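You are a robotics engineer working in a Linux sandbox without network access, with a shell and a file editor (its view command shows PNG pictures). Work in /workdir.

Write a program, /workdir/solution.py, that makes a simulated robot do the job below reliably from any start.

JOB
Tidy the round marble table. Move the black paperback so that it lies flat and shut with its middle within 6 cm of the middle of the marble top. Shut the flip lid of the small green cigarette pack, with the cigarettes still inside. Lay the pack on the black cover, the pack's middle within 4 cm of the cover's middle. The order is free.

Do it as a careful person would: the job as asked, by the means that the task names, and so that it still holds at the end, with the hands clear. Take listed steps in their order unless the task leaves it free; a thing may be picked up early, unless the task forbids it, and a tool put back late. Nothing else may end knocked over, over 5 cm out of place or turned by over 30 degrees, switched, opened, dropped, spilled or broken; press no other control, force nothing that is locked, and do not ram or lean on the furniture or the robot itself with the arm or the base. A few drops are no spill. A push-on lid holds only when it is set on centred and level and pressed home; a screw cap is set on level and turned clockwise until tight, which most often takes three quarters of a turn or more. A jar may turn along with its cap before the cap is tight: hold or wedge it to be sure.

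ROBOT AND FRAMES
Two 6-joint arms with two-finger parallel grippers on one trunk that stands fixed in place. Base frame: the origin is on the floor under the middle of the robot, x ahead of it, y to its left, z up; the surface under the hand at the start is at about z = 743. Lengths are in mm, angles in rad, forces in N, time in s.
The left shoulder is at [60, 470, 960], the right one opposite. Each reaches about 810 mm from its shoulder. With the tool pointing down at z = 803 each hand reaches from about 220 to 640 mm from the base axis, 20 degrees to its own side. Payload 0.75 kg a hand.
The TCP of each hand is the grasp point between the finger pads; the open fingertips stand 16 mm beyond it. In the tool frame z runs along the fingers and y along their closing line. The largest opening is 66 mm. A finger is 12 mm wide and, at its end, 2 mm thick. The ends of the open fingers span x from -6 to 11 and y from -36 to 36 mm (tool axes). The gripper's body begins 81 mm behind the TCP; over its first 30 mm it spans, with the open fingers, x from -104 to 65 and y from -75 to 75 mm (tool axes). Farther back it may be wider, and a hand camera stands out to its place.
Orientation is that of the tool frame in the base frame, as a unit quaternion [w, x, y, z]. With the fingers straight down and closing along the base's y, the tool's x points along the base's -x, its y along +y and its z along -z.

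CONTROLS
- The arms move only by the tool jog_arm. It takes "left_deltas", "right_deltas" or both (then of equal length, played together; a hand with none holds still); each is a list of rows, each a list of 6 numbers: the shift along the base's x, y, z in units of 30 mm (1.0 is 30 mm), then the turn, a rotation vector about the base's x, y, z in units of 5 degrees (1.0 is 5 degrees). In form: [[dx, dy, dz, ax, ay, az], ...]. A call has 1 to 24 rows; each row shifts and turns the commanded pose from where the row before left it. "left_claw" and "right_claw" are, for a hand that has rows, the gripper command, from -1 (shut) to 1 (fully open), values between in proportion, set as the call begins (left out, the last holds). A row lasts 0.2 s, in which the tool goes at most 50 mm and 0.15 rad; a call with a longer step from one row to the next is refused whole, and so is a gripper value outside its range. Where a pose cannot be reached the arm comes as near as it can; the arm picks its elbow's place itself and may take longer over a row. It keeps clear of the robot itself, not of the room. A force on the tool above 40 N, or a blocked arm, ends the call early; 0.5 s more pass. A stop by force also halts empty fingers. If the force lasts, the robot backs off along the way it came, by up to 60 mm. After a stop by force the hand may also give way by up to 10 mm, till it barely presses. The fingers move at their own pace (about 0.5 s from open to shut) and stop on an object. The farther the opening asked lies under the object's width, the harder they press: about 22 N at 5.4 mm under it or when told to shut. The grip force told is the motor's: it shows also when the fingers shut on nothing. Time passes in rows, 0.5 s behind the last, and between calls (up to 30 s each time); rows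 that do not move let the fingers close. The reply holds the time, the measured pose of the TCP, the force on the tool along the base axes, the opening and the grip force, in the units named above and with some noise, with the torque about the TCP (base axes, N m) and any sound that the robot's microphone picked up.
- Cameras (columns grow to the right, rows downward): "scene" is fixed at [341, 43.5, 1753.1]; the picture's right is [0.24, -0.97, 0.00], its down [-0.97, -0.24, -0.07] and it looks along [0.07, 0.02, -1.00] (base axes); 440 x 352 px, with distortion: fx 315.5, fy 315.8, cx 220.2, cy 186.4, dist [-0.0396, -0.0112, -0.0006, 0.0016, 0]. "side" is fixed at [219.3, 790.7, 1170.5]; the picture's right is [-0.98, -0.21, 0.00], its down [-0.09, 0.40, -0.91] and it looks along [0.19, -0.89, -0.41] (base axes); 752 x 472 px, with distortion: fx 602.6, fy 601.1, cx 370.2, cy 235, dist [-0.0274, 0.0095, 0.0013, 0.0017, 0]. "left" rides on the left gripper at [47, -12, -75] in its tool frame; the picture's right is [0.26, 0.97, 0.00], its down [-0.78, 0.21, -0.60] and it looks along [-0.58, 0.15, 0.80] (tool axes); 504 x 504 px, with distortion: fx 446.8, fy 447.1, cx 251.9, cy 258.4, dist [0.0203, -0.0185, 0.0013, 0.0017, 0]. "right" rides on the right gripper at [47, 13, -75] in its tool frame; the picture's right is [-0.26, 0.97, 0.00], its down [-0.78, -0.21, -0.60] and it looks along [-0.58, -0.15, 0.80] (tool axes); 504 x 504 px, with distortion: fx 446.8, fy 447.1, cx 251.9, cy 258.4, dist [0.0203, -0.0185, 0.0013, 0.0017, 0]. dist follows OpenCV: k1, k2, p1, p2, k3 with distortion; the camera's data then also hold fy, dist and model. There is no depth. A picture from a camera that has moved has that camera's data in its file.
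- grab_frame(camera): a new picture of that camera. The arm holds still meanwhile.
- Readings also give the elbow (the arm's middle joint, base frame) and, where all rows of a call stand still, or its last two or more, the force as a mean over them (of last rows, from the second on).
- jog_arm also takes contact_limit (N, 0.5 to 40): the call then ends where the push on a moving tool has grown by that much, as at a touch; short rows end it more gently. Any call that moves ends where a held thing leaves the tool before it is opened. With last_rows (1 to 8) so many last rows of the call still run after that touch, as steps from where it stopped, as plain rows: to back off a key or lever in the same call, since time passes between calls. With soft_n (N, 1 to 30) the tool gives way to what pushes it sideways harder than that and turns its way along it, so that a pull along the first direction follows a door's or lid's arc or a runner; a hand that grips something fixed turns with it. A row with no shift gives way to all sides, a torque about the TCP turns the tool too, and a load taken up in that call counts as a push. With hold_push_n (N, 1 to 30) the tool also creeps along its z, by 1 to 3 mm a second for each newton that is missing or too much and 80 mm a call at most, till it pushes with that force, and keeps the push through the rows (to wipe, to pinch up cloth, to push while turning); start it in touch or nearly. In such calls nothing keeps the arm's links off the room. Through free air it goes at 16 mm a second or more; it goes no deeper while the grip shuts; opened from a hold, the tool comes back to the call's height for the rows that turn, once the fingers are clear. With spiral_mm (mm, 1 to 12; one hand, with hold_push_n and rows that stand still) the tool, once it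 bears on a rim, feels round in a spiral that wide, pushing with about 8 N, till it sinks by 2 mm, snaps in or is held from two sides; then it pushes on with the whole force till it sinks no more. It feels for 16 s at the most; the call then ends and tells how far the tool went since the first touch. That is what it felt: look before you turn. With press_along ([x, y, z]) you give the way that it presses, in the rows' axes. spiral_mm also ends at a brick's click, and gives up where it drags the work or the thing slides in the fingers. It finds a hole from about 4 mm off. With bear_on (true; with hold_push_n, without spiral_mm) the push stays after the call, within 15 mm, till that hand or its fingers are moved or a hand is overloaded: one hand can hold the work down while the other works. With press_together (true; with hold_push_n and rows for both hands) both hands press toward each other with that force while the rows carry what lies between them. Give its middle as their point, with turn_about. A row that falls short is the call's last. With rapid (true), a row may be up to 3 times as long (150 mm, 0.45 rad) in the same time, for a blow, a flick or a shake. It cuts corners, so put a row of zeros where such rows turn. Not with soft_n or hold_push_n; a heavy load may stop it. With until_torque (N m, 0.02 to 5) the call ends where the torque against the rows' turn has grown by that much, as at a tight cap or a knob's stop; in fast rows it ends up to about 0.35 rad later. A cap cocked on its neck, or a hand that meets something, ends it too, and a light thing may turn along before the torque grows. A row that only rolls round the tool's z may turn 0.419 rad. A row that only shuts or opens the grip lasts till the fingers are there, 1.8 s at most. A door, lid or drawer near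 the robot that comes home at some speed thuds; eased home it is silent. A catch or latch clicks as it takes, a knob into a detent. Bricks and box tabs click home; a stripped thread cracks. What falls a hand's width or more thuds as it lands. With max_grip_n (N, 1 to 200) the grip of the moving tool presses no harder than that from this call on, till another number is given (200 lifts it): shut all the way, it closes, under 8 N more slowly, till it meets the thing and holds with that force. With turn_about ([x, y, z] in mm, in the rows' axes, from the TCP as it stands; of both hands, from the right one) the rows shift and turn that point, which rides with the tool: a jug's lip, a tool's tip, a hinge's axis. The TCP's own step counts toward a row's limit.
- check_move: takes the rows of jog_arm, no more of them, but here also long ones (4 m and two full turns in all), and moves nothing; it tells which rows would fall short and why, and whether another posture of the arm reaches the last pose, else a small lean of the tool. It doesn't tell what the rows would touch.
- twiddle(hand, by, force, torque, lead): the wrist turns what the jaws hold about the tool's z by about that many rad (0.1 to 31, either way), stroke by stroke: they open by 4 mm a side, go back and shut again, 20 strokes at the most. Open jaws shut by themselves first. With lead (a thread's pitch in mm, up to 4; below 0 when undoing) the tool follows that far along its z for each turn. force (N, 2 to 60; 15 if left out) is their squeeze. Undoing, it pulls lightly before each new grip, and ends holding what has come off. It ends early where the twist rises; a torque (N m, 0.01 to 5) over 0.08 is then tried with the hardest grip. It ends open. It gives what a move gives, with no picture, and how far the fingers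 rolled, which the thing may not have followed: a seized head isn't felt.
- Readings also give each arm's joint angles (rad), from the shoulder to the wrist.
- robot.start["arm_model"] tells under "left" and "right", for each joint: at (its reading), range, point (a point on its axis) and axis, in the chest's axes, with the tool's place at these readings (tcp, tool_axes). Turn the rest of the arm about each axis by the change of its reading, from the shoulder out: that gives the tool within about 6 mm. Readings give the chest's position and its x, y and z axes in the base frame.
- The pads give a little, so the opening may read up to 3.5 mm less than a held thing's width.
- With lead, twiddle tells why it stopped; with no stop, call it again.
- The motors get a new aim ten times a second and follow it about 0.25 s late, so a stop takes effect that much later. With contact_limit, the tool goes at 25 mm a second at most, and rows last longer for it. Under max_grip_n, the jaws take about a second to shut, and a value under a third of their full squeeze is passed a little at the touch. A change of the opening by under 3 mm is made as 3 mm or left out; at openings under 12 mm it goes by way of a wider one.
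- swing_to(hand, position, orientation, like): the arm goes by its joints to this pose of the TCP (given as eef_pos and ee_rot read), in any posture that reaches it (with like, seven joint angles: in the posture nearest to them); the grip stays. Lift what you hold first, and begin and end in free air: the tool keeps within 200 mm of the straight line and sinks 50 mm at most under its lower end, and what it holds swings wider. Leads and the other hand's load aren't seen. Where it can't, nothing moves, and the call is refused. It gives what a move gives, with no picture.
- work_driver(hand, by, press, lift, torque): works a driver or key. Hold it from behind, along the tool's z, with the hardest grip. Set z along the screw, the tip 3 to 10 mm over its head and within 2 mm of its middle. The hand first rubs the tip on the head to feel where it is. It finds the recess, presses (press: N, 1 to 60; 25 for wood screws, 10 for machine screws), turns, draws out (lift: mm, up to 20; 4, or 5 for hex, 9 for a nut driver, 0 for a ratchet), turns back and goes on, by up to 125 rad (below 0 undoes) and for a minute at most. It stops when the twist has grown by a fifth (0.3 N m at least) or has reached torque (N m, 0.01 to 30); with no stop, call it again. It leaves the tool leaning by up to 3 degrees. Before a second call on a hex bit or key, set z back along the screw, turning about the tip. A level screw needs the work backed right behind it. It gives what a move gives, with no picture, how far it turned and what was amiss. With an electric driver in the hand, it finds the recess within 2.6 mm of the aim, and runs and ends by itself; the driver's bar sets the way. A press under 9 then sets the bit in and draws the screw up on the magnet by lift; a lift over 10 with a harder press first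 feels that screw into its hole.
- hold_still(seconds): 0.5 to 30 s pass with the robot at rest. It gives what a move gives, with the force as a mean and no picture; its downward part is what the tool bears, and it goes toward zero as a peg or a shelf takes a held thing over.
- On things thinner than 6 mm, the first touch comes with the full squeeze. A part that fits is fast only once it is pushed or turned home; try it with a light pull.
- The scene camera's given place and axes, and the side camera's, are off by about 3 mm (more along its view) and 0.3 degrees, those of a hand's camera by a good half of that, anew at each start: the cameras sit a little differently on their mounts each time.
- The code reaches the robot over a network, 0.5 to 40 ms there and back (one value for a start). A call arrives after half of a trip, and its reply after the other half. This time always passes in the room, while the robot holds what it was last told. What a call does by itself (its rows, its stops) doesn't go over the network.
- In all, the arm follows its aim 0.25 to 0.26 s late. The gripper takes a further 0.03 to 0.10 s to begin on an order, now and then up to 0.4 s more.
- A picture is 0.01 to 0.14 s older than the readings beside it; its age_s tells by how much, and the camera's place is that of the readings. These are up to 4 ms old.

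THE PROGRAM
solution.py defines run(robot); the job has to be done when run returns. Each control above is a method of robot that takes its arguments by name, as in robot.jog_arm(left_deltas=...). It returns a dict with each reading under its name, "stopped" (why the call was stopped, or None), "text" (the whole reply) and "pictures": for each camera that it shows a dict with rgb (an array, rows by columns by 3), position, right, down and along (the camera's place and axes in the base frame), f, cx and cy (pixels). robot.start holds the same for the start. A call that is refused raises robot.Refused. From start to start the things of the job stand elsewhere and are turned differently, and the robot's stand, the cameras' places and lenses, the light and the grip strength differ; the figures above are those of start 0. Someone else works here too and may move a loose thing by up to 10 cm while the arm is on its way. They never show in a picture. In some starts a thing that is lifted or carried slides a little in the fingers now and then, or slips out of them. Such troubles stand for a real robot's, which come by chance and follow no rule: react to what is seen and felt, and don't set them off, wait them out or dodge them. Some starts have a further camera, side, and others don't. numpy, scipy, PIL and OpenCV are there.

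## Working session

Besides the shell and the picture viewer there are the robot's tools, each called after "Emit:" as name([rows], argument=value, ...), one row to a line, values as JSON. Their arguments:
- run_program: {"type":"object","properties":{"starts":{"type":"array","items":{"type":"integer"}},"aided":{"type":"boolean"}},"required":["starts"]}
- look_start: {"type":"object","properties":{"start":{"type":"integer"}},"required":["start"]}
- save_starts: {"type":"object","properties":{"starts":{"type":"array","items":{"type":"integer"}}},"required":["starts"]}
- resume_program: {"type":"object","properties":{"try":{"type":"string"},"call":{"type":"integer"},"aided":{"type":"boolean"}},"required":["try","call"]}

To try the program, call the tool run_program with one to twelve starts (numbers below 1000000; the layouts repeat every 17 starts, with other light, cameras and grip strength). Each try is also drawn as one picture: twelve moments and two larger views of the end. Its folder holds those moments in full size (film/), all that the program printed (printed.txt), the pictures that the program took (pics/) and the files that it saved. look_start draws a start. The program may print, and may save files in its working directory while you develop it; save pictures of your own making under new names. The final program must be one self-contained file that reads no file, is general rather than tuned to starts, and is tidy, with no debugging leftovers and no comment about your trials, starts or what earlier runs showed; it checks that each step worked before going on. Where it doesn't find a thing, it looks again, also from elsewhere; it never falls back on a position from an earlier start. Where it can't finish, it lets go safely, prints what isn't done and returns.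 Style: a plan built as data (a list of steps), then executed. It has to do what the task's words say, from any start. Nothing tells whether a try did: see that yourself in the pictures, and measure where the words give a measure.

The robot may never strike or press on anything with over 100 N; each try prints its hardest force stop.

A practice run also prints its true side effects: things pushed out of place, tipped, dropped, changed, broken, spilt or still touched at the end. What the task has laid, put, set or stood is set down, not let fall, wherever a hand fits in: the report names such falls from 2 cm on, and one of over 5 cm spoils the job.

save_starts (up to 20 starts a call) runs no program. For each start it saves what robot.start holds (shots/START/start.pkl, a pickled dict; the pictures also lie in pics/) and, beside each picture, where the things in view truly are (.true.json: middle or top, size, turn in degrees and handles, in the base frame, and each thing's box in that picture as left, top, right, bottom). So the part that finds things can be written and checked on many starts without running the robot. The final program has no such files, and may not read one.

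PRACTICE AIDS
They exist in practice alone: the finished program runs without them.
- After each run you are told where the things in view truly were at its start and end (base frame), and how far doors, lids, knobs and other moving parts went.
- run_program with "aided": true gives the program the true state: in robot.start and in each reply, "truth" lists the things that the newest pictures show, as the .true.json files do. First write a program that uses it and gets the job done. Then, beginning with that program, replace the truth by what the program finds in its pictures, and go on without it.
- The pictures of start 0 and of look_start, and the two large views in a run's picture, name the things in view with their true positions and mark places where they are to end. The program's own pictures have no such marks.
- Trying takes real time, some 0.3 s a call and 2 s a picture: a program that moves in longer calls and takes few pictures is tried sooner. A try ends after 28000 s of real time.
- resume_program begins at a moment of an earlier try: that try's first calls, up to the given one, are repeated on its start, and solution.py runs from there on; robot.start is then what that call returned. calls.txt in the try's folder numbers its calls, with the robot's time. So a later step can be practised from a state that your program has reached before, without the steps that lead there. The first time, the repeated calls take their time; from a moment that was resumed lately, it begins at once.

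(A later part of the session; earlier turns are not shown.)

```bash
cd /workdir && wc -l src/*.py && cat build.py && cat src/a_head.py src/b_vision.py
```

```text
  122 src/a_head.py
  264 src/b_vision.py
  199 src/c_arms.py
  113 src/d_moves.py
   93 src/e_scene.py
  245 src/f_job.py
 1036 total
import glob,sys,re
dev=len(sys.argv)>1
text='\n\n'.join(open(f).read() for f in sorted(glob.glob('/workdir/src/*.py')))
if dev: text+=''.join(open('/workdir/dev/'+n+'.py').read() for n in sys.argv[1:])
else: text=''.join(l for l in text.splitlines(True) if not l.rstrip().endswith('# DEV'))
compile(text,'solution.py','exec'); open('/workdir/solution.py','w').write(text); print(len(text.splitlines()),'lines')
"""Tidy the round marble table: black paperback to the middle, cigarette pack shut and laid on it.

The table, the book and the pack are found by their shapes and prints. The book is pushed along by
an edge with two fingertips. The pack is held by its sides and drawn backward, so that its lid rolls
shut on the surface below; then it is carried low and set down on the cover.

Lengths are in mm and angles in rad. The book's frame has its origin in the middle of the cover, x
from the spine to the fore-edge, z up. The pack's frame has its origin in the middle of the front's
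lower edge (its foot), x toward the lid, z out of the front.
"""
from contextlib import suppress
from dataclasses import dataclass
from itertools import islice
from typing import Callable

import cv2
import numpy as np
from scipy.spatial.transform import Rotation

TABLE_Z = 743.0
MARBLE_RADIUS, RIM_RADIUS = 316.0, 345.0
BOOK_HALF, BOOK_THICK = np.array([70.0, 116.0]), 21.0
PACK_LENGTH, PACK_WIDTH, PACK_THICK = 88.0, 46.0, 21.0
PACK_MIDDLE = np.array([41.0, 0.0, -PACK_THICK / 2])
PACK_HINGE = np.array([76.0, 0.0, -PACK_THICK])
COVER_Z = TABLE_Z + BOOK_THICK
WORK_MIDDLE = np.array([550.0, 0.0, TABLE_Z])
AHEAD, ACROSS, UP = np.eye(3)
SIDES = ("left", "right")


class Setback(Exception):
    """A step cannot go on as it was planned."""


# ---------------------------------------------------------------- geometry

def unit(v):
    return np.asarray(v, float) / np.linalg.norm(v)


def turn(vector):
    return cv2.Rodrigues(np.asarray(vector, float))[0]


def turn_between(start, end):
    return Rotation.from_matrix(end @ start.T).as_rotvec()


def wrap(angle):
    return (angle + np.pi) % (2 * np.pi) - np.pi


def bearing(v):
    return float(np.arctan2(v[1], v[0]))


def heading(angle):
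    return np.array([np.cos(angle), np.sin(angle), 0.0])


def gap(a, b):
    """Distance as seen from above."""
    return float(np.hypot(a[0] - b[0], a[1] - b[1]))


def grid(x0, x1, y0, y1, step, z=0.0):
    x, y = np.meshgrid(np.arange(x0 + step / 2, x1, step), np.arange(y0 + step / 2, y1, step))
    return np.stack([x, y, np.full(x.shape, z)], -1)


def corners(xs, ys, zs):
    return np.array([[x, y, z] for x in xs for y in ys for z in zs], float)


def outside_box(points, half):
    """Signed distance, seen from above, of points from a rectangle about the origin."""
    d = np.abs(points[..., :2]) - half
    return np.linalg.norm(np.maximum(d, 0), axis=-1) + np.minimum(d.max(-1), 0)


@dataclass(frozen=True, eq=False)
class Pose:
    p: np.ndarray
    R: np.ndarray

    @staticmethod
    def flat(p, yaw):
        return Pose(np.asarray(p, float), turn(UP * yaw))

    def __matmul__(self, other):
        return Pose(self.at(other.p), self.R @ other.R)

    def at(self, points):
        return np.asarray(points, float) @ self.R.T + self.p

    def local(self, points):
        return (np.asarray(points, float) - self.p) @ self.R

    def inverse(self):
        return Pose(-self.p @ self.R, self.R.T)

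    def moved(self, shift):
        return Pose(self.p + shift, self.R)

    def turned(self, vector, about):
        R = turn(vector)
        return Pose(about + R @ (self.p - about), R @ self.R)

    def toward(self, other, share):
        return Pose(self.p + share * (other.p - self.p), turn(share * turn_between(self.R, other.R)) @ self.R)

    @property
    def yaw(self):
        return bearing(self.R[:, 0])


def pointing(yaw, lean):
    """Tool axes for fingers that point down and lean toward yaw, with the camera behind them."""
    return turn(UP * yaw) @ turn([0, -lean, 0]) @ np.diag([-1.0, 1.0, -1.0])


# ---------------------------------------------------------------- pictures

def blur(image, sigma):
    return cv2.GaussianBlur(np.asarray(image, np.float32), (0, 0), max(sigma, 0.3))


class View:
    """A picture with its camera, and a mask of the pixels that nothing known hides."""

    def __init__(self, picture, fixed):
        self.fixed = fixed
        self.rgb = np.asarray(picture["rgb"], np.float32)
        self.clear = np.ones(self.rgb.shape[:2], np.float32)
        axes = np.array([picture["right"], picture["down"], picture["along"]], float)
        self.pose = Pose(np.asarray(picture["position"], float), Rotation.from_matrix(axes.T).as_matrix())
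        self.focal = np.array([picture["f"], picture.get("fy", picture["f"])], float)
        self.middle = np.array([picture["cx"], picture["cy"]], float)
        self.dist = np.r_[np.asarray(picture.get("dist", []), float), np.zeros(5)][:5]

    def project(self, points):
        """Pixels of points, and whether they lie before the lens."""
        q = self.pose.local(points)
        depth = np.maximum(q[..., 2], 1.0)
        x, y = q[..., 0] / depth, q[..., 1] / depth
        k1, k2, p1, p2, k3 = self.dist
        r2 = np.minimum(x * x + y * y, 1.5)
        k = 1 + r2 * (k1 + r2 * (k2 + r2 * k3))
        bent = np.stack([x * k + 2 * p1 * x * y + p2 * (r2 + 2 * x * x),
                         y * k + 2 * p2 * x * y + p1 * (r2 + 2 * y * y)], -1)
        return (bent * self.focal + self.middle).astype(np.float32), (r2 < 1.5) & (depth > 1.0)

    def sample(self, points, image):
        return cv2.remap(image, self.project(points)[0], None, cv2.INTER_LINEAR, borderMode=cv2.BORDER_REPLICATE)

    def sees(self, points):
        pixels, ahead = self.project(points)
        return (cv2.remap(self.clear, pixels, None, cv2.INTER_LINEAR) > 0.99) & ahead

    def hide(self, points):
        """Mask the convex body with these corners."""
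        pixels, ahead = self.project(points)
        if ahead.sum() >= 3:
            cv2.fillConvexPoly(self.clear, cv2.convexHull(np.round(pixels[ahead]).astype(np.int32)), 0.0)

    def pixel_size(self, point):
        return float(np.linalg.norm(point - self.pose.p) / self.focal[0])

    def slid_to(self, points, z):
        """The points at height z that the camera sees in the same directions."""
        rays = points - self.pose.p
        return self.pose.p + rays * (z - self.pose.p[2]) / rays[..., 2:]


class Pattern:
    """A flat printed face: bounds, ground colour and marks. Grain is the size of its fine detail."""

    def __init__(self, bounds, grain, ground, marks, brightness=1.0):
        self.bounds, self.grain = bounds, grain
        self.middle = np.array([np.mean(bounds[:2]), np.mean(bounds[2:]), 0.0])
        self.mix = np.float32([np.multiply([0.45, 0.4, 0.15], brightness), [0.5, 0.5, -1.0], [1.0, -1.0, 0.0]])
        self.step = grain / 4
        points = grid(*bounds, self.step)
        paint = np.zeros(points.shape, np.float32) + np.float32(ground)
        for colour, covers in marks:
            paint[covers(points[..., 0], points[..., 1])] = colour
        self.paint = self.channels(paint)

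    def channels(self, rgb):
        return rgb @ self.mix.T

    def contains(self, points):
        x0, x1, y0, y1 = self.bounds
        return (points[..., 0] > x0) & (points[..., 0] < x1) & (points[..., 1] > y0) & (points[..., 1] < y1)

    def drawn(self, points, sigma):
        at = (points[..., :2] - [self.bounds[0], self.bounds[2]]) / self.step - 0.5
        return cv2.remap(blur(self.paint, sigma / self.step), at.astype(np.float32), None, cv2.INTER_LINEAR,
                         borderMode=cv2.BORDER_REPLICATE)


def bar(x0, x1, y0, y1):
    return lambda x, y: (x > x0) & (x < x1) & (y > y0) & (y < y1)


def disc(cx, cy, radius):
    return lambda x, y: np.hypot(x - cx, y - cy) < radius


def chevron(apex):
    return lambda x, y: (np.abs(x - apex + 0.482 * np.abs(y)) < 0.9) & (np.abs(y) < 16.6)


GREEN, GOLD, LETTERED = (30, 48, 36), (125, 105, 52), (112, 112, 105)
PACK_FRONT = Pattern((0.6, 58.8, -22.2, 22.2), 1.0, GREEN, [
    ((22, 26, 22), bar(1.9, 32.3, -20.5, 20.5)),
    ((170, 168, 158), bar(3.3, 30.9, -19.15, 19.15)),
    (LETTERED, bar(22.3, 25.3, -12.4, 12.4)),
    (LETTERED, bar(15.6, 18.6, -16.2, 16.2)),
    (LETTERED, bar(8.8, 11.8, -7.8, 7.8)),
    ((78, 86, 66), bar(36.9, 39.9, -12.3, 12.3)),
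    (GOLD, chevron(56.3)), (GOLD, chevron(53.1)), (GOLD, chevron(49.9))])
LID_FRONT = Pattern((58.0, 87.4, -21.0, 21.0), 1.0, GREEN, [
    (GOLD, bar(60.8, 62.0, -23, 23)),
    ((85, 92, 72), bar(72.2, 76.8, -17.5, 17.5)),
    (GOLD, bar(85.8, 87.6, -23, 23))])
BOOK_COVER = Pattern((-88.0, 88.0, -134.0, 134.0), 3.0, (120, 108, 84), [
    ((45, 46, 48), bar(-70, 70, -116, 116)),
    ((165, 132, 62), disc(-43.7, 68.0, 9.0)),
    ((85, 118, 106), disc(-13.0, 40.0, 9.0)),
    ((175, 152, 88), disc(17.0, 54.7, 9.0)),
    ((118, 135, 75), disc(45.0, 24.0, 9.0)),
    ((100, 92, 66), bar(-50, 39, -56, -42)),
    ((104, 95, 67), bar(-50, 53, -75, -61))], brightness=0.5)


def contrast(image, weight, fine, wide, floor=None):
    """Local contrast, evened out so that shadows and glare matter little."""
    def mean(values, sigma):
        total = blur(values * weight[..., None], sigma).reshape(values.shape)
        return total / (blur(weight, sigma)[..., None] + 1e-4)

    detail = mean(image, fine) - mean(image, wide)
    power = mean((detail * detail).sum(-1, keepdims=True), wide)
    if floor is None:
        floor = 0.3 * np.average(power[..., 0], weights=weight + 1e-9) + 1.0
    return weight[..., None] * detail / np.sqrt(power + floor)


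class Comparison:
    """A pattern and a picture, brought to the same coarseness for poses near the given one."""

    def __init__(self, view, pattern, pose, coarse):
        self.view, self.step = view, pattern.grain * coarse
        self.pixel = view.pixel_size(pose.at(pattern.middle))
        self.points = grid(*pattern.bounds, self.step)
        self.weight = view.sees(pose.at(self.points)).astype(np.float32)
        self.sigmas = 0.6 + 0.6 * coarse, 7.0 / coarse
        self.image = blur(pattern.channels(view.rgb), 0.4 * self.step / self.pixel)
        drawn = pattern.drawn(self.points, np.hypot(0.4 * self.step, 0.8 * self.pixel))
        self.wanted = contrast(drawn, self.weight, *self.sigmas).ravel()

    def seen(self, pose):
        return contrast(self.view.sample(pose.at(self.points), self.image), self.weight, *self.sigmas).ravel()

    def match(self, pose):
        seen = self.seen(pose)
        return float(seen @ self.wanted / (np.linalg.norm(seen) * np.linalg.norm(self.wanted) + 1e-9))


def fit(view, pattern, start, height_doubt, tilt_doubt, least_seen):
    """The pose near start at which the pattern fits the picture best, and the match there (1 at best)."""
    arm = 30.0 * pattern.grain
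    prior = 1.0 / np.square([100.0, 100.0, height_doubt, arm * tilt_doubt, arm * tilt_doubt, 100.0])
    pose, total = start, np.zeros(6)

    def varied(change):
        return pose.turned(change[3:] / arm, pose.at(pattern.middle)).moved(change[:3])

    for coarse in (1.5, 1.0, 0.6):
        c = Comparison(view, pattern, pose, coarse)
        if c.weight.mean() < least_seen:
            return start, 0.0
        trust = 0.3 * (c.step / max(pattern.grain, c.pixel)) ** 2
        for _ in range(8):
            slopes = np.stack([c.seen(varied(e)) - c.seen(varied(-e)) for e in np.eye(6) * c.step / 2], 1) / c.step
            error = c.wanted - c.seen(pose)
            weighted = slopes.T * (trust / (1 + (error / 0.6) ** 2))
            change = np.linalg.solve(weighted @ slopes + np.diag(prior), weighted @ error - prior * total)
            change *= min(1.0, 6 * pattern.grain / (np.abs(change).max() + 1e-9))
            pose, total = varied(change), total + change
            if np.abs(change).max() < 0.08 * c.step:
                break
    return pose, c.match(pose)


def candidates(view, pattern, middle, radius, count):
    """Level poses, about the point middle and at its height, at which the pattern roughly fits."""
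    step = 2.0 * pattern.grain
    cells = int(np.hypot(*(np.array(pattern.bounds[1::2]) - pattern.middle[:2])) / step) + 1
    span = radius + cells * step
    points = grid(-span, span, -span, span, step) + middle
    pixel = view.pixel_size(middle)
    seen = view.sees(points).astype(np.float32)
    if not seen.any():
        return []
    top = view.sample(points, blur(pattern.channels(view.rgb), 0.4 * step / pixel))
    top = contrast(top, seen, 0.8, 3.5, (0.06 * np.median(view.rgb)) ** 2 + 1.0)
    power = (top * top).sum(-1)
    patch = grid(*np.tile([-cells - 0.5, cells + 0.5], 2) * step, step)
    yaws = np.radians(np.arange(0, 360, 7.5))
    scores = []
    for yaw in yaws:
        local = patch @ turn(UP * yaw) + pattern.middle
        inside = pattern.contains(local).astype(np.float32)
        wanted = contrast(pattern.drawn(local, np.hypot(0.4 * step, 0.8 * pixel)), inside, 0.8, 3.5)
        energy = cv2.matchTemplate(power, inside, cv2.TM_CCORR) + 0.1 * inside.sum()
        scores.append(cv2.matchTemplate(top, wanted, cv2.TM_CCORR) / np.sqrt(energy) / np.linalg.norm(wanted))
    best, best_yaw = np.max(scores, 0), yaws[np.argmax(scores, 0)]
    points = points[cells:-cells, cells:-cells]
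    best[np.linalg.norm(points - middle, axis=-1) > radius] = -1
    found = []
    for _ in range(count):
        at = np.unravel_index(np.argmax(best), best.shape)
        pose = Pose.flat(points[at], best_yaw[at])
        found.append(pose.moved(-pose.R @ pattern.middle))
        best[np.linalg.norm(points - points[at], axis=-1) < 6 * step] = -1
    return found


def locate(view, pattern, guess, middle, radius, sure, *doubts):
    """The pattern's best pose and match: at the guess if the match there is sure, else within radius of middle."""
    best, best_match = fit(view, pattern, guess, *doubts) if guess else (None, 0.0)
    if best_match < sure:
        for start in candidates(view, pattern, middle, radius, 4):
            pose, match = fit(view, pattern, start, *doubts)
            if match > best_match:
                best, best_match = pose, match
            if best_match >= sure:
                break
    note('  locate', 'pack' if pattern is PACK_FRONT else 'book', round(best_match, 2), best and (best.p, np.degrees(Rotation.from_matrix(best.R).as_euler('ZYX'))))  # DEV
    return best, best_match


def find_table(view):
    """The middle of the marble top, from the red-brown ring of its rim, or None."""
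    rgb = blur(view.rgb, 0.8)
    redness = np.clip((rgb[..., 0] - rgb[..., 1]) / (rgb.sum(-1) + 15), 0, 0.15).astype(np.float32)
    middle, score = WORK_MIDDLE, 0.0
    ring_radius, half_width = (MARBLE_RADIUS + RIM_RADIUS) / 2, (RIM_RADIUS - MARBLE_RADIUS) / 2
    for reach, step in ((400, 8.0), (16, 2.0)):
        cells = int((RIM_RADIUS + 2 * half_width) / step)
        span = reach + cells * step
        points = grid(-span, span, -span, span, step) + middle
        seen = view.sees(points)
        top = (view.sample(points, redness) - 0.03) * seen
        patch = grid(*np.tile([-cells - 0.5, cells + 0.5], 2) * step, step)
        off = np.abs(np.linalg.norm(patch, axis=-1) - ring_radius) / half_width
        ring = np.where(off < 2, np.cos(off * np.pi / 2), 0).astype(np.float32)
        scores = cv2.matchTemplate(top.astype(np.float32), ring, cv2.TM_CCORR) / ring[ring > 0].sum()
        at = np.unravel_index(np.argmax(scores), scores.shape)
        middle, score = points[cells:-cells, cells:-cells][at], scores[at]
    note('  table', round(float(score), 3), middle)  # DEV
    return middle if score > 0.015 else None


def find_clutter(view, points, seen):
    """Which of the points of a grid on the marble are covered by some sizeable thing."""
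    top = np.log(view.sample(points, blur(view.rgb, 1.0)) + 8)
    top -= np.median(top[seen], 0)
    yellow, red = top[..., :2].mean(-1) - top[..., 2], top[..., 0] - top[..., 1]
    odd = seen & ((yellow < -0.085) | (yellow > 0.4) | (np.abs(red) > 0.15) | (top.mean(-1) < -1.0))
    odd = cv2.morphologyEx(odd.astype(np.uint8), cv2.MORPH_CLOSE, np.ones((3, 3), np.uint8))
    cores = cv2.erode(odd, cv2.getStructuringElement(cv2.MORPH_ELLIPSE, (15, 15)))
    labels = cv2.connectedComponents(cv2.morphologyEx(odd, cv2.MORPH_OPEN, np.ones((3, 3), np.uint8)))[1]
    return np.isin(labels, labels[cores > 0]) & (labels > 0)


def shows_shut_lid(view, pack):
    """Whether the lid's print shows in line with the pack's front."""
    lid = Comparison(view, LID_FRONT, pack, 0.6)
    match = max(lid.match(pack.turned(pack.R[:, 1] * angle, pack.at(PACK_HINGE)))
                for angle in np.radians(np.arange(-5.0, 7.0)))
    note('  lid', round(match, 2), round(float(lid.weight.mean()), 2))  # DEV
    return lid.weight.mean() > 0.6 and match > 0.6
```

```bash
cd /workdir && cat src/c_arms.py src/d_moves.py
```

```text
# ---------------------------------------------------------------- arms

TIPS = np.array([2.5, 0.0, 16.0])
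SIGHT = unit([-47.0, 0.0, 75.0])
GRIPPER_BOXES = [corners((-35, 65), (-80, 80), (-125, -70)), corners((-110, 0), (-35, 35), (-160, -75)),
                 corners((-35, 35), (-45, 45), (-200, -120))]
SAFE_Z = TABLE_Z + 130
LEAST_EASE = 0.09


class Arm:
    """One arm. Its command leads each joint by the joint's friction, so that the tool goes where it is sent."""

    FRICTION = np.array([0.007, 0.044, 0.018, 0.007, 0.010, 0.006])

    def __init__(self, rig, side):
        self.rig, self.side = rig, side
        model = rig.reading["arm_model"][side]
        joints = np.array([model["point"][i] for i in (1, 3, 5)] + [model["tcp"]], float)
        self.shoulder = joints[0] + rig.reading["chest position"]
        self.upper, self.fore, self.hand = np.linalg.norm(np.diff(joints, axis=0), axis=1)
        self.bend = np.arctan2(gap(joints[1], joints[0]), joints[1, 2] - joints[0, 2]) - model["at"][1]
        low, high = np.delete(np.asarray(model["range"], float), 2, 0).T
        self.low = np.maximum(low, [-2.0, -1.2, 0.45, -1.8, 0.2, -np.pi])
        self.high = np.minimum(high, [2.0, np.pi, np.pi, 1.8, np.pi, np.pi])
        self.rest = Pose(np.array([300.0, np.sign(self.shoulder[1]) * 420, 1000.0]), pointing(0.0, 0.0))
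        self.aim, self.offset = self.pose, np.zeros(6)
        self.friction, self.way = self.FRICTION, np.zeros(6)
        self.holding = False

    @property
    def pose(self):
        w, x, y, z = self.rig.reading[self.side + "_ee_rot"]
        return Pose(np.asarray(self.rig.reading[self.side + "_eef_pos"], float),
                    Rotation.from_quat([x, y, z, w]).as_matrix())

    @property
    def width(self):
        return float(self.rig.reading[self.side + "_width"])

    def forward(self, q):
        waist = turn(-UP * q[0])
        upper, fore = waist @ turn(ACROSS * (q[1] + self.bend)), waist @ turn(ACROSS * (q[1] + q[2]))
        R = fore @ turn(-UP * q[3]) @ turn(ACROSS * q[4]) @ turn(-UP * q[5])
        return Pose(self.shoulder + upper[:, 2] * self.upper + fore[:, 2] * self.fore + R[:, 2] * self.hand, R)

    def inverse(self, pose):
        """Joint angles for a pose. For one out of reach, those of the arm stretched toward it."""
        wrist = pose.p - pose.R[:, 2] * self.hand - self.shoulder
        r, a, b = np.linalg.norm(wrist), self.upper, self.fore
        slope = np.arccos(wrist[2] / r)
        upper = slope - np.arccos(np.clip((a * a + r * r - b * b) / (2 * a * r), -1, 1))
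        fore = slope + np.arccos(np.clip((b * b + r * r - a * a) / (2 * b * r), -1, 1))
        M = (turn(UP * bearing(wrist)) @ turn(ACROSS * fore)).T @ pose.R
        return np.array([-bearing(wrist), upper - self.bend, fore - upper + self.bend, -bearing(M[:, 2]),
                         np.arccos(np.clip(M[2, 2], -1, 1)), -np.arctan2(M[2, 1], -M[2, 0])])

    def ease(self, *poses):
        """How far the joints keep from their limits and from singular postures in all these poses."""
        q = np.array([self.inverse(pose) for pose in poses])
        return float(np.minimum(q - self.low, self.high - q).min())

    def outward(self, point):
        return bearing(point - self.shoulder)

    def bodies(self, fingers_only):
        """Convex bodies that enclose the arm."""
        pose = self.pose
        for y in (self.width / 2, -self.width / 2):
            tip = corners((-8, 13), (y - np.sign(y) * 2, y + np.sign(y) * 6), (18,))
            root = corners((-20, 22), (y - np.sign(y) * 2, y + np.sign(y) * 22), (-45,))
            yield pose.at(np.vstack([tip, root]))
            if not fingers_only:
                yield pose.at(np.vstack([root, root * [1.5, 1.0, 1.7]]))
        if not fingers_only:
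            yield from (pose.at(box) for box in GRIPPER_BOXES)
            cube = corners((-35, 35), (-35, 35), (-35, 35))
            elbow = np.asarray(self.rig.reading[self.side + "_elbow"], float)
            for end in (self.shoulder, pose.at(-UP * self.hand)):
                yield np.vstack([elbow + cube, end + cube])

    def send(self, aims, claw=None, **options):
        rows = []
        for aim in aims:
            shift, spin = aim.p - self.aim.p, turn_between(self.aim.R, aim.R)
            count = int(max(np.linalg.norm(shift) / 48, np.linalg.norm(spin) / 0.145)) + 1
            rows += [(np.r_[shift / 30, np.degrees(spin) / 5] / count).tolist()] * count
            self.aim = aim
        if claw is not None:
            options[self.side + "_claw"] = claw
        for first in range(0, len(rows), 24):
            self.rig.reading = self.rig.robot.jog_arm(**{self.side + "_deltas": rows[first:first + 24]}, **options)
            if self.rig.reading["stopped"]:
                self.aim, self.offset = self.pose, np.zeros(6)
                raise Setback(f"the {self.side} arm was stopped: {self.rig.reading['stopped']}")

    def follow(self, path, learn):
        """Go through a list of postures. With learn, what is missed at the end corrects later commands."""
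        start = passed = self.inverse(self.pose)
        way, aims = self.way, []
        for q, coming in zip(path, path[1:] + path[-1:]):
            moving = np.abs(coming - passed) > 0.0015
            way = np.where(moving, np.sign(coming - passed), way)
            passed = np.where(moving, q, passed)
            lead = self.offset + way * self.friction / 2
            aims += [self.forward(posture + lead) for posture in ([q] if aims else [start, q])]
        self.send(aims)
        JOINTS.append(dict(side=self.side, start=start, want=path[-1], aim=self.inverse(self.aim), got=self.inverse(self.pose), way=way, learn=learn, holding=self.holding, n=len(path), last=path[-1] - ([start] + path)[-2]))  # DEV
        if learn:
            reached = self.inverse(self.pose)
            missed = np.clip(wrap(path[-1] - reached), -0.08, 0.08)
            reversed_way = ((reached - start) * way > 0.002) & (way * self.way < 0)
            self.friction = np.clip(self.friction + reversed_way * way * missed / 2,
                                    0.5 * self.FRICTION, 1.6 * self.FRICTION)
            self.offset = lead + missed - way * self.friction / 2
        self.way = way

    def glide(self, *poses, speed, learn=True):
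        """Go along straight lines through the poses."""
        path = []
        for start, end in zip((self.pose,) + poses, poses):
            spin = np.linalg.norm(turn_between(start.R, end.R))
            count = int(max(np.linalg.norm(end.p - start.p) / (0.2 * speed), spin / min(0.12, 0.0015 * speed))) + 1
            path += [self.inverse(start.toward(end, (i + 1) / count)) for i in range(count)]
        if np.abs(np.diff([self.inverse(self.pose)] + path, axis=0)).max() > 1.5:
            raise Setback(f"the {self.side} wrist would have to flip")
        self.follow(path, learn)

    def settle(self, pose, speed, within=2.0):
        for _ in range(3):
            if np.linalg.norm(self.pose.p - pose.p) < within and np.linalg.norm(turn_between(self.pose.R, pose.R)) < 0.02:
                return
            self.glide(pose, speed=speed)

    def rise(self):
        if self.pose.p[2] < SAFE_Z - 20:
            self.glide(drawn_back(self.pose), speed=120)

    def travel(self, pose):
        """Go to a pose by way of the free air above the things on the table, with the other arm out of the way."""
        if pose is not self.rest:
            self.rig.park(but=self)
        self.rise()
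        start, end = self.inverse(self.pose), self.inverse(drawn_back(pose))
        count = int(np.abs(end - start).max() / 0.09) + 2
        route = [self.forward(start + (end - start) * share) for share in np.linspace(0, 1, count + 1)[1:]]
        self.follow([self.inverse(way.moved(UP * max(0, SAFE_Z - 20 - way.p[2]))) for way in route], True)
        self.settle(pose, speed=100, within=4.0 if pose.p[2] < SAFE_Z else 25.0)

    def descend(self, pose):
        """Go down to a pose just above a surface, unless something holds the fingers up on the way."""
        for speed in (40, 25):
            self.glide(pose.moved(UP * 3), speed=speed)
            note("descend", self.pose.p - pose.p)  # DEV
        if self.pose.p[2] > pose.p[2] + 9:
            raise Setback(f"the {self.side} hand has met something on its way down")
        self.settle(pose, speed=25)

    def bear_down(self):
        """Lower what the hand holds until a surface takes it."""
        pose = self.pose
        while pose.at(TIPS)[2] > TABLE_Z - 6 and self.pose.p[2] < pose.p[2] + 4.5:
            pose = pose.moved(-UP * 4)
            self.glide(pose, speed=20, learn=False)

    def grip(self, force):
        self.holding = True
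        self.send([self.aim] * 7, claw=-1.0, max_grip_n=force)

    def open(self):
        self.send([self.aim] * 3, claw=1.0)
        self.holding = False


def drawn_back(pose):
    """The pose, drawn back along the fingers to the safe height."""
    return pose.moved(pose.R[:, 2] * max(0.0, SAFE_Z - pose.p[2]) / min(pose.R[2, 2], -0.5))


class Rig:
    """The robot's arms and cameras."""

    def __init__(self, robot):
        self.robot, self.reading = robot, robot.start
        self.arms = [Arm(self, side) for side in SIDES]
        self.fixed_cameras = [name for name in ("scene", "side") if name in robot.start["pictures"]]

    def park(self, but=None):
        for arm in self.arms:
            if arm is not but and np.linalg.norm(arm.pose.p - arm.rest.p) > 40:
                arm.travel(arm.rest)

    def view(self, camera):
        view = View(self.robot.grab_frame(camera=camera)["pictures"][camera], camera in self.fixed_cameras)
        for arm in self.arms:
            if view.fixed or arm.side == camera:
                for body in arm.bodies(fingers_only=not view.fixed):
                    view.hide(body)
        return view
# ---------------------------------------------------------------- ways to push, grip and look

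STANDOFF = 22.0
PUSH_HEIGHT = 11.0
PUSH_LEANS = np.radians([20, 26, 14, 31, 8, 36, 2])
OPEN_TILT = np.radians(9)
PACK_CORNERS = corners((0, PACK_LENGTH + 14), (-PACK_WIDTH / 2, PACK_WIDTH / 2), (0, -PACK_THICK))


class Push:
    """A straight push of the book by shift, with both open fingertips on the edge behind it."""

    def __init__(self, arm, book, shift, backhand):
        axis = int(np.argmax(np.abs(shift @ book.R)))
        self.arm, self.book, self.shift = arm, book, shift
        self.normal = book.R[:, axis] * np.sign(shift @ book.R[:, axis])
        self.yaw = bearing(self.normal) + np.pi * backhand
        self.touch = book.p - self.normal * (BOOK_HALF[axis] + 8) - UP * (BOOK_THICK - PUSH_HEIGHT)
        self.start = self.tool(self.touch - self.normal * STANDOFF)
        self.ease = arm.ease(self.start, drawn_back(self.start), self.tool(self.touch + shift))
        self.merit = min(self.ease, 0.3) - 0.1 * backhand

    def tool(self, tips):
        """The handiest pose with the fingertips at this place."""
        poses = [Pose(tips - R @ TIPS, R) for R in (pointing(self.yaw, lean) for lean in PUSH_LEANS)]
        return max(poses, key=lambda pose: min(self.arm.ease(pose), 0.3))


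def best_push(arms, book, shift):
    pushes = [Push(arm, book, shift, backhand) for arm in arms for backhand in (False, True)]
    return max((push for push in pushes if push.ease > LEAST_EASE), key=lambda push: push.merit, default=None)


def routes(book, table):
    """Ways to bring the book near the table's middle by one or two pushes: their cost and legs in the book's frame.

    Best is to end a little on the robot's side of the middle, where both hands reach the cover well.
    """
    middle, best = book.local([table, table - AHEAD * 12])[:, :2]
    for end in np.round(middle / 8) * 8 + grid(-44, 44, -44, 44, 8)[..., :2].reshape(-1, 2):
        short, long = np.sort(np.abs(end))
        if gap(end, middle) < 36 and long > 0:
            cost = gap(end, best) + 0.03 * (short + long)
            if short <= 0.18 * long:
                yield cost + 0.3 * short, [end]
            if short > 0:
                yield cost + 8, [end * [1, 0], end * [0, 1]]
                yield cost + 8, [end * [0, 1], end * [1, 0]]


def crowding(points, margin, legs):
    """How deep the book, or the hand behind it, cuts into a margin about points in the book's frame."""
    points, depth = points[:, :2], 0.0
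    room = np.minimum(margin, outside_box(points, BOOK_HALF))
    for leg in legs:
        normal = np.sign(leg) * (np.abs(leg) == np.abs(leg).max())
        swept = outside_box(points - leg / 2, BOOK_HALF + np.abs(leg) / 2)
        hand = outside_box(points + normal * (BOOK_HALF + STANDOFF + 8), np.where(normal, 18, 40))
        depth = max(depth, np.max(room - swept, initial=0), np.max(24 - 3 * hand, initial=0))
        points = points - leg
    return depth


def side_grip(yaw, lean):
    """The tool's pose in the pack's frame, with a fingertip halfway down each of the pack's sides."""
    R = pointing(yaw, lean)
    return Pose(np.array([40.0, 0.0, -0.55 * PACK_THICK - (R @ TIPS)[2]]), R)


GRIPS = [side_grip(yaw, lean) for lean in np.radians([26, 31, 20, 36, 12, 4]) for yaw in (np.pi, 0.0)]


def short_of(grasp, distance):
    """The pose from which the grasp is approached, with what is to be grasped in the camera's sight."""
    return grasp.moved(-grasp.R @ unit(SIGHT + 2 * UP) * distance)


def lying_pack(middle, yaw, surface_z):
    """The pose of the pack lying level on a surface."""
    pose = Pose.flat([middle[0], middle[1], surface_z + PACK_THICK / 2], yaw)
    return pose.moved(-pose.R @ PACK_MIDDLE)


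def at_carrying_height(pack):
    """The pack's pose just high enough to pass over the book."""
    return pack.moved(UP * max(COVER_Z + 17 + PACK_THICK / 2 - pack.at(PACK_MIDDLE)[2], 8))


def pitched(pack, angle):
    """The pack turned about the edge that its foot rests on; the lid's end goes down."""
    return pack.turned(pack.R[:, 1] * angle, pack.at(-UP * PACK_THICK))


def rolling(pack):
    """Poses by which the open pack is drawn back and laid level, so that the lid rolls shut under it."""
    course = [(1, 6, 1), (4, 12, 1), (7, 17, 1), (9, 20, 2), (10, 21, 4)]
    return [pitched(pack, np.radians(pitch)).moved(-heading(pack.yaw) * back - UP * down)
            for pitch, back, down in course]


def vantages(arms, point, distance):
    """Arms and poses whose hand camera looks at the point, from different sides."""
    for arm in arms:
        for aside in np.radians([0, 45, -45]):
            axes = (pointing(arm.outward(point) + aside, lean) for lean in np.radians([0, 10, 20, 30]))
            poses = (Pose(point - R @ SIGHT * distance, R) for R in axes)
            pose = next((pose for pose in poses if arm.ease(pose, drawn_back(pose)) > 2 * LEAST_EASE), None)
            if pose:
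                yield arm, pose


def has_moved(before, now):
    return gap(before.p, now.p) > 28 or abs(wrap(now.yaw - before.yaw)) > np.radians(18)
```

```bash
cd /workdir && cat src/e_scene.py
```

```text
# ---------------------------------------------------------------- what is known of the table

class Scene:
    """Where the things were last seen. What has not been found is None."""

    def __init__(self, rig):
        self.rig = rig
        self.table = self.book = self.pack = None
        self.clutter = np.zeros((0, 3))
        self.lid_shut = False

    @property
    def pack_middle(self):
        return self.pack.at(PACK_MIDDLE)

    def over_book(self, point):
        return self.book is not None and outside_box(self.book.local(point), BOOK_HALF) < 0

    def spot_pack(self, view, middle, radius):
        doubts = (3.0, 0.1) if view.fixed else (15.0, 0.2)
        height = (COVER_Z if self.over_book(middle) else TABLE_Z) + PACK_THICK + 3
        pose, match = locate(view, PACK_FRONT, self.pack, np.r_[middle[:2], height], radius, 0.85, *doubts, 0.6)
        if not is_credible(pose, match, self.pack, 0.78, 0.84):
            return False
        self.pack = pose
        return True

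    def spot_book(self, view, middle, radius):
        if self.pack:
            view.hide(self.pack.at(PACK_CORNERS))
        doubts = (0.3, 0.003) if view.fixed else (15.0, 0.1)
        pose, match = locate(view, BOOK_COVER, self.book, np.r_[middle[:2], COVER_Z], radius, 0.68, *doubts, 0.4)
        credible = is_credible(pose, match, self.book, 0.48, 0.68)
        if credible or (self.book is None and match > 0.4):
            self.book = Pose.flat(np.r_[pose.p[:2], COVER_Z], pose.yaw)
        return credible

    def track_book(self, *more_cameras):
        cameras = self.rig.fixed_cameras + list(more_cameras)
        return any(self.spot_book(self.rig.view(camera), self.book.p, 130) for camera in cameras)

    def map_clutter(self, view):
        points = grid(-MARBLE_RADIUS, MARBLE_RADIUS, -MARBLE_RADIUS, MARBLE_RADIUS, 5.0) + self.table
        seen = view.sees(points) & (np.linalg.norm(points - self.table, axis=-1) < MARBLE_RADIUS - 10)
        seen &= outside_box(self.book.local(view.slid_to(points, COVER_Z)), BOOK_HALF) > 10
        self.clutter = points[find_clutter(view, points, seen)]

    def outlooks(self, hints):
        """Views, each with the area to search in it: the fixed cameras', then the hands' from place to place."""
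        for camera in self.rig.fixed_cameras:
            yield self.rig.view(camera), None, RIM_RADIUS
        middle = WORK_MIDDLE if self.table is None else self.table
        round_trip = [middle + heading(angle) * 170 for angle in np.radians([180, 120, -120, 60, -60])]
        for place in [pose.p for pose in hints() if pose] + [middle] + round_trip:
            arms = sorted(self.rig.arms, key=lambda arm: gap(arm.shoulder, place))
            for arm, pose in islice(vantages(arms, np.r_[place[:2], COVER_Z], 240), 1):
                arm.travel(pose)
                yield self.rig.view(arm.side), place, 200

    def survey(self):
        """With both arms out of the way, find the things afresh."""
        self.rig.park()
        pack_view = book_view = None
        for view, middle, radius in self.outlooks(lambda: [not book_view and self.book, not pack_view and self.pack]):
            if self.table is None:
                self.table = find_table(view)
            if middle is None:
                middle = WORK_MIDDLE if self.table is None else self.table
            if not pack_view and self.spot_pack(view, middle, radius):
                pack_view = view
            if not book_view and self.spot_book(view, middle, radius):
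                book_view = view
            if pack_view and book_view and self.table is not None:
                break
        if not book_view:
            self.book = None
        elif book_view.fixed and self.table is not None:
            self.map_clutter(book_view)
        self.pack = self.resting_pack(pack_view) if pack_view else None
        self.rig.park()

    def resting_pack(self, view):
        """The pack as seen from afar, set on the surface that lies under it."""
        middle = self.pack.at(PACK_MIDDLE * AHEAD)
        surface = COVER_Z if self.over_book(middle) else TABLE_Z
        if view.fixed:
            middle = view.slid_to(middle, surface + PACK_THICK + (0 if self.lid_shut else 6))
        return pitched(lying_pack(middle, self.pack.yaw, surface), 0.0 if self.lid_shut else -OPEN_TILT)


def is_credible(pose, match, known, fair, good):
    """A fair match confirms the known place; it takes a good one to believe in a new place."""
    return match > good or (match > fair and known is not None and not has_moved(known, pose))
```

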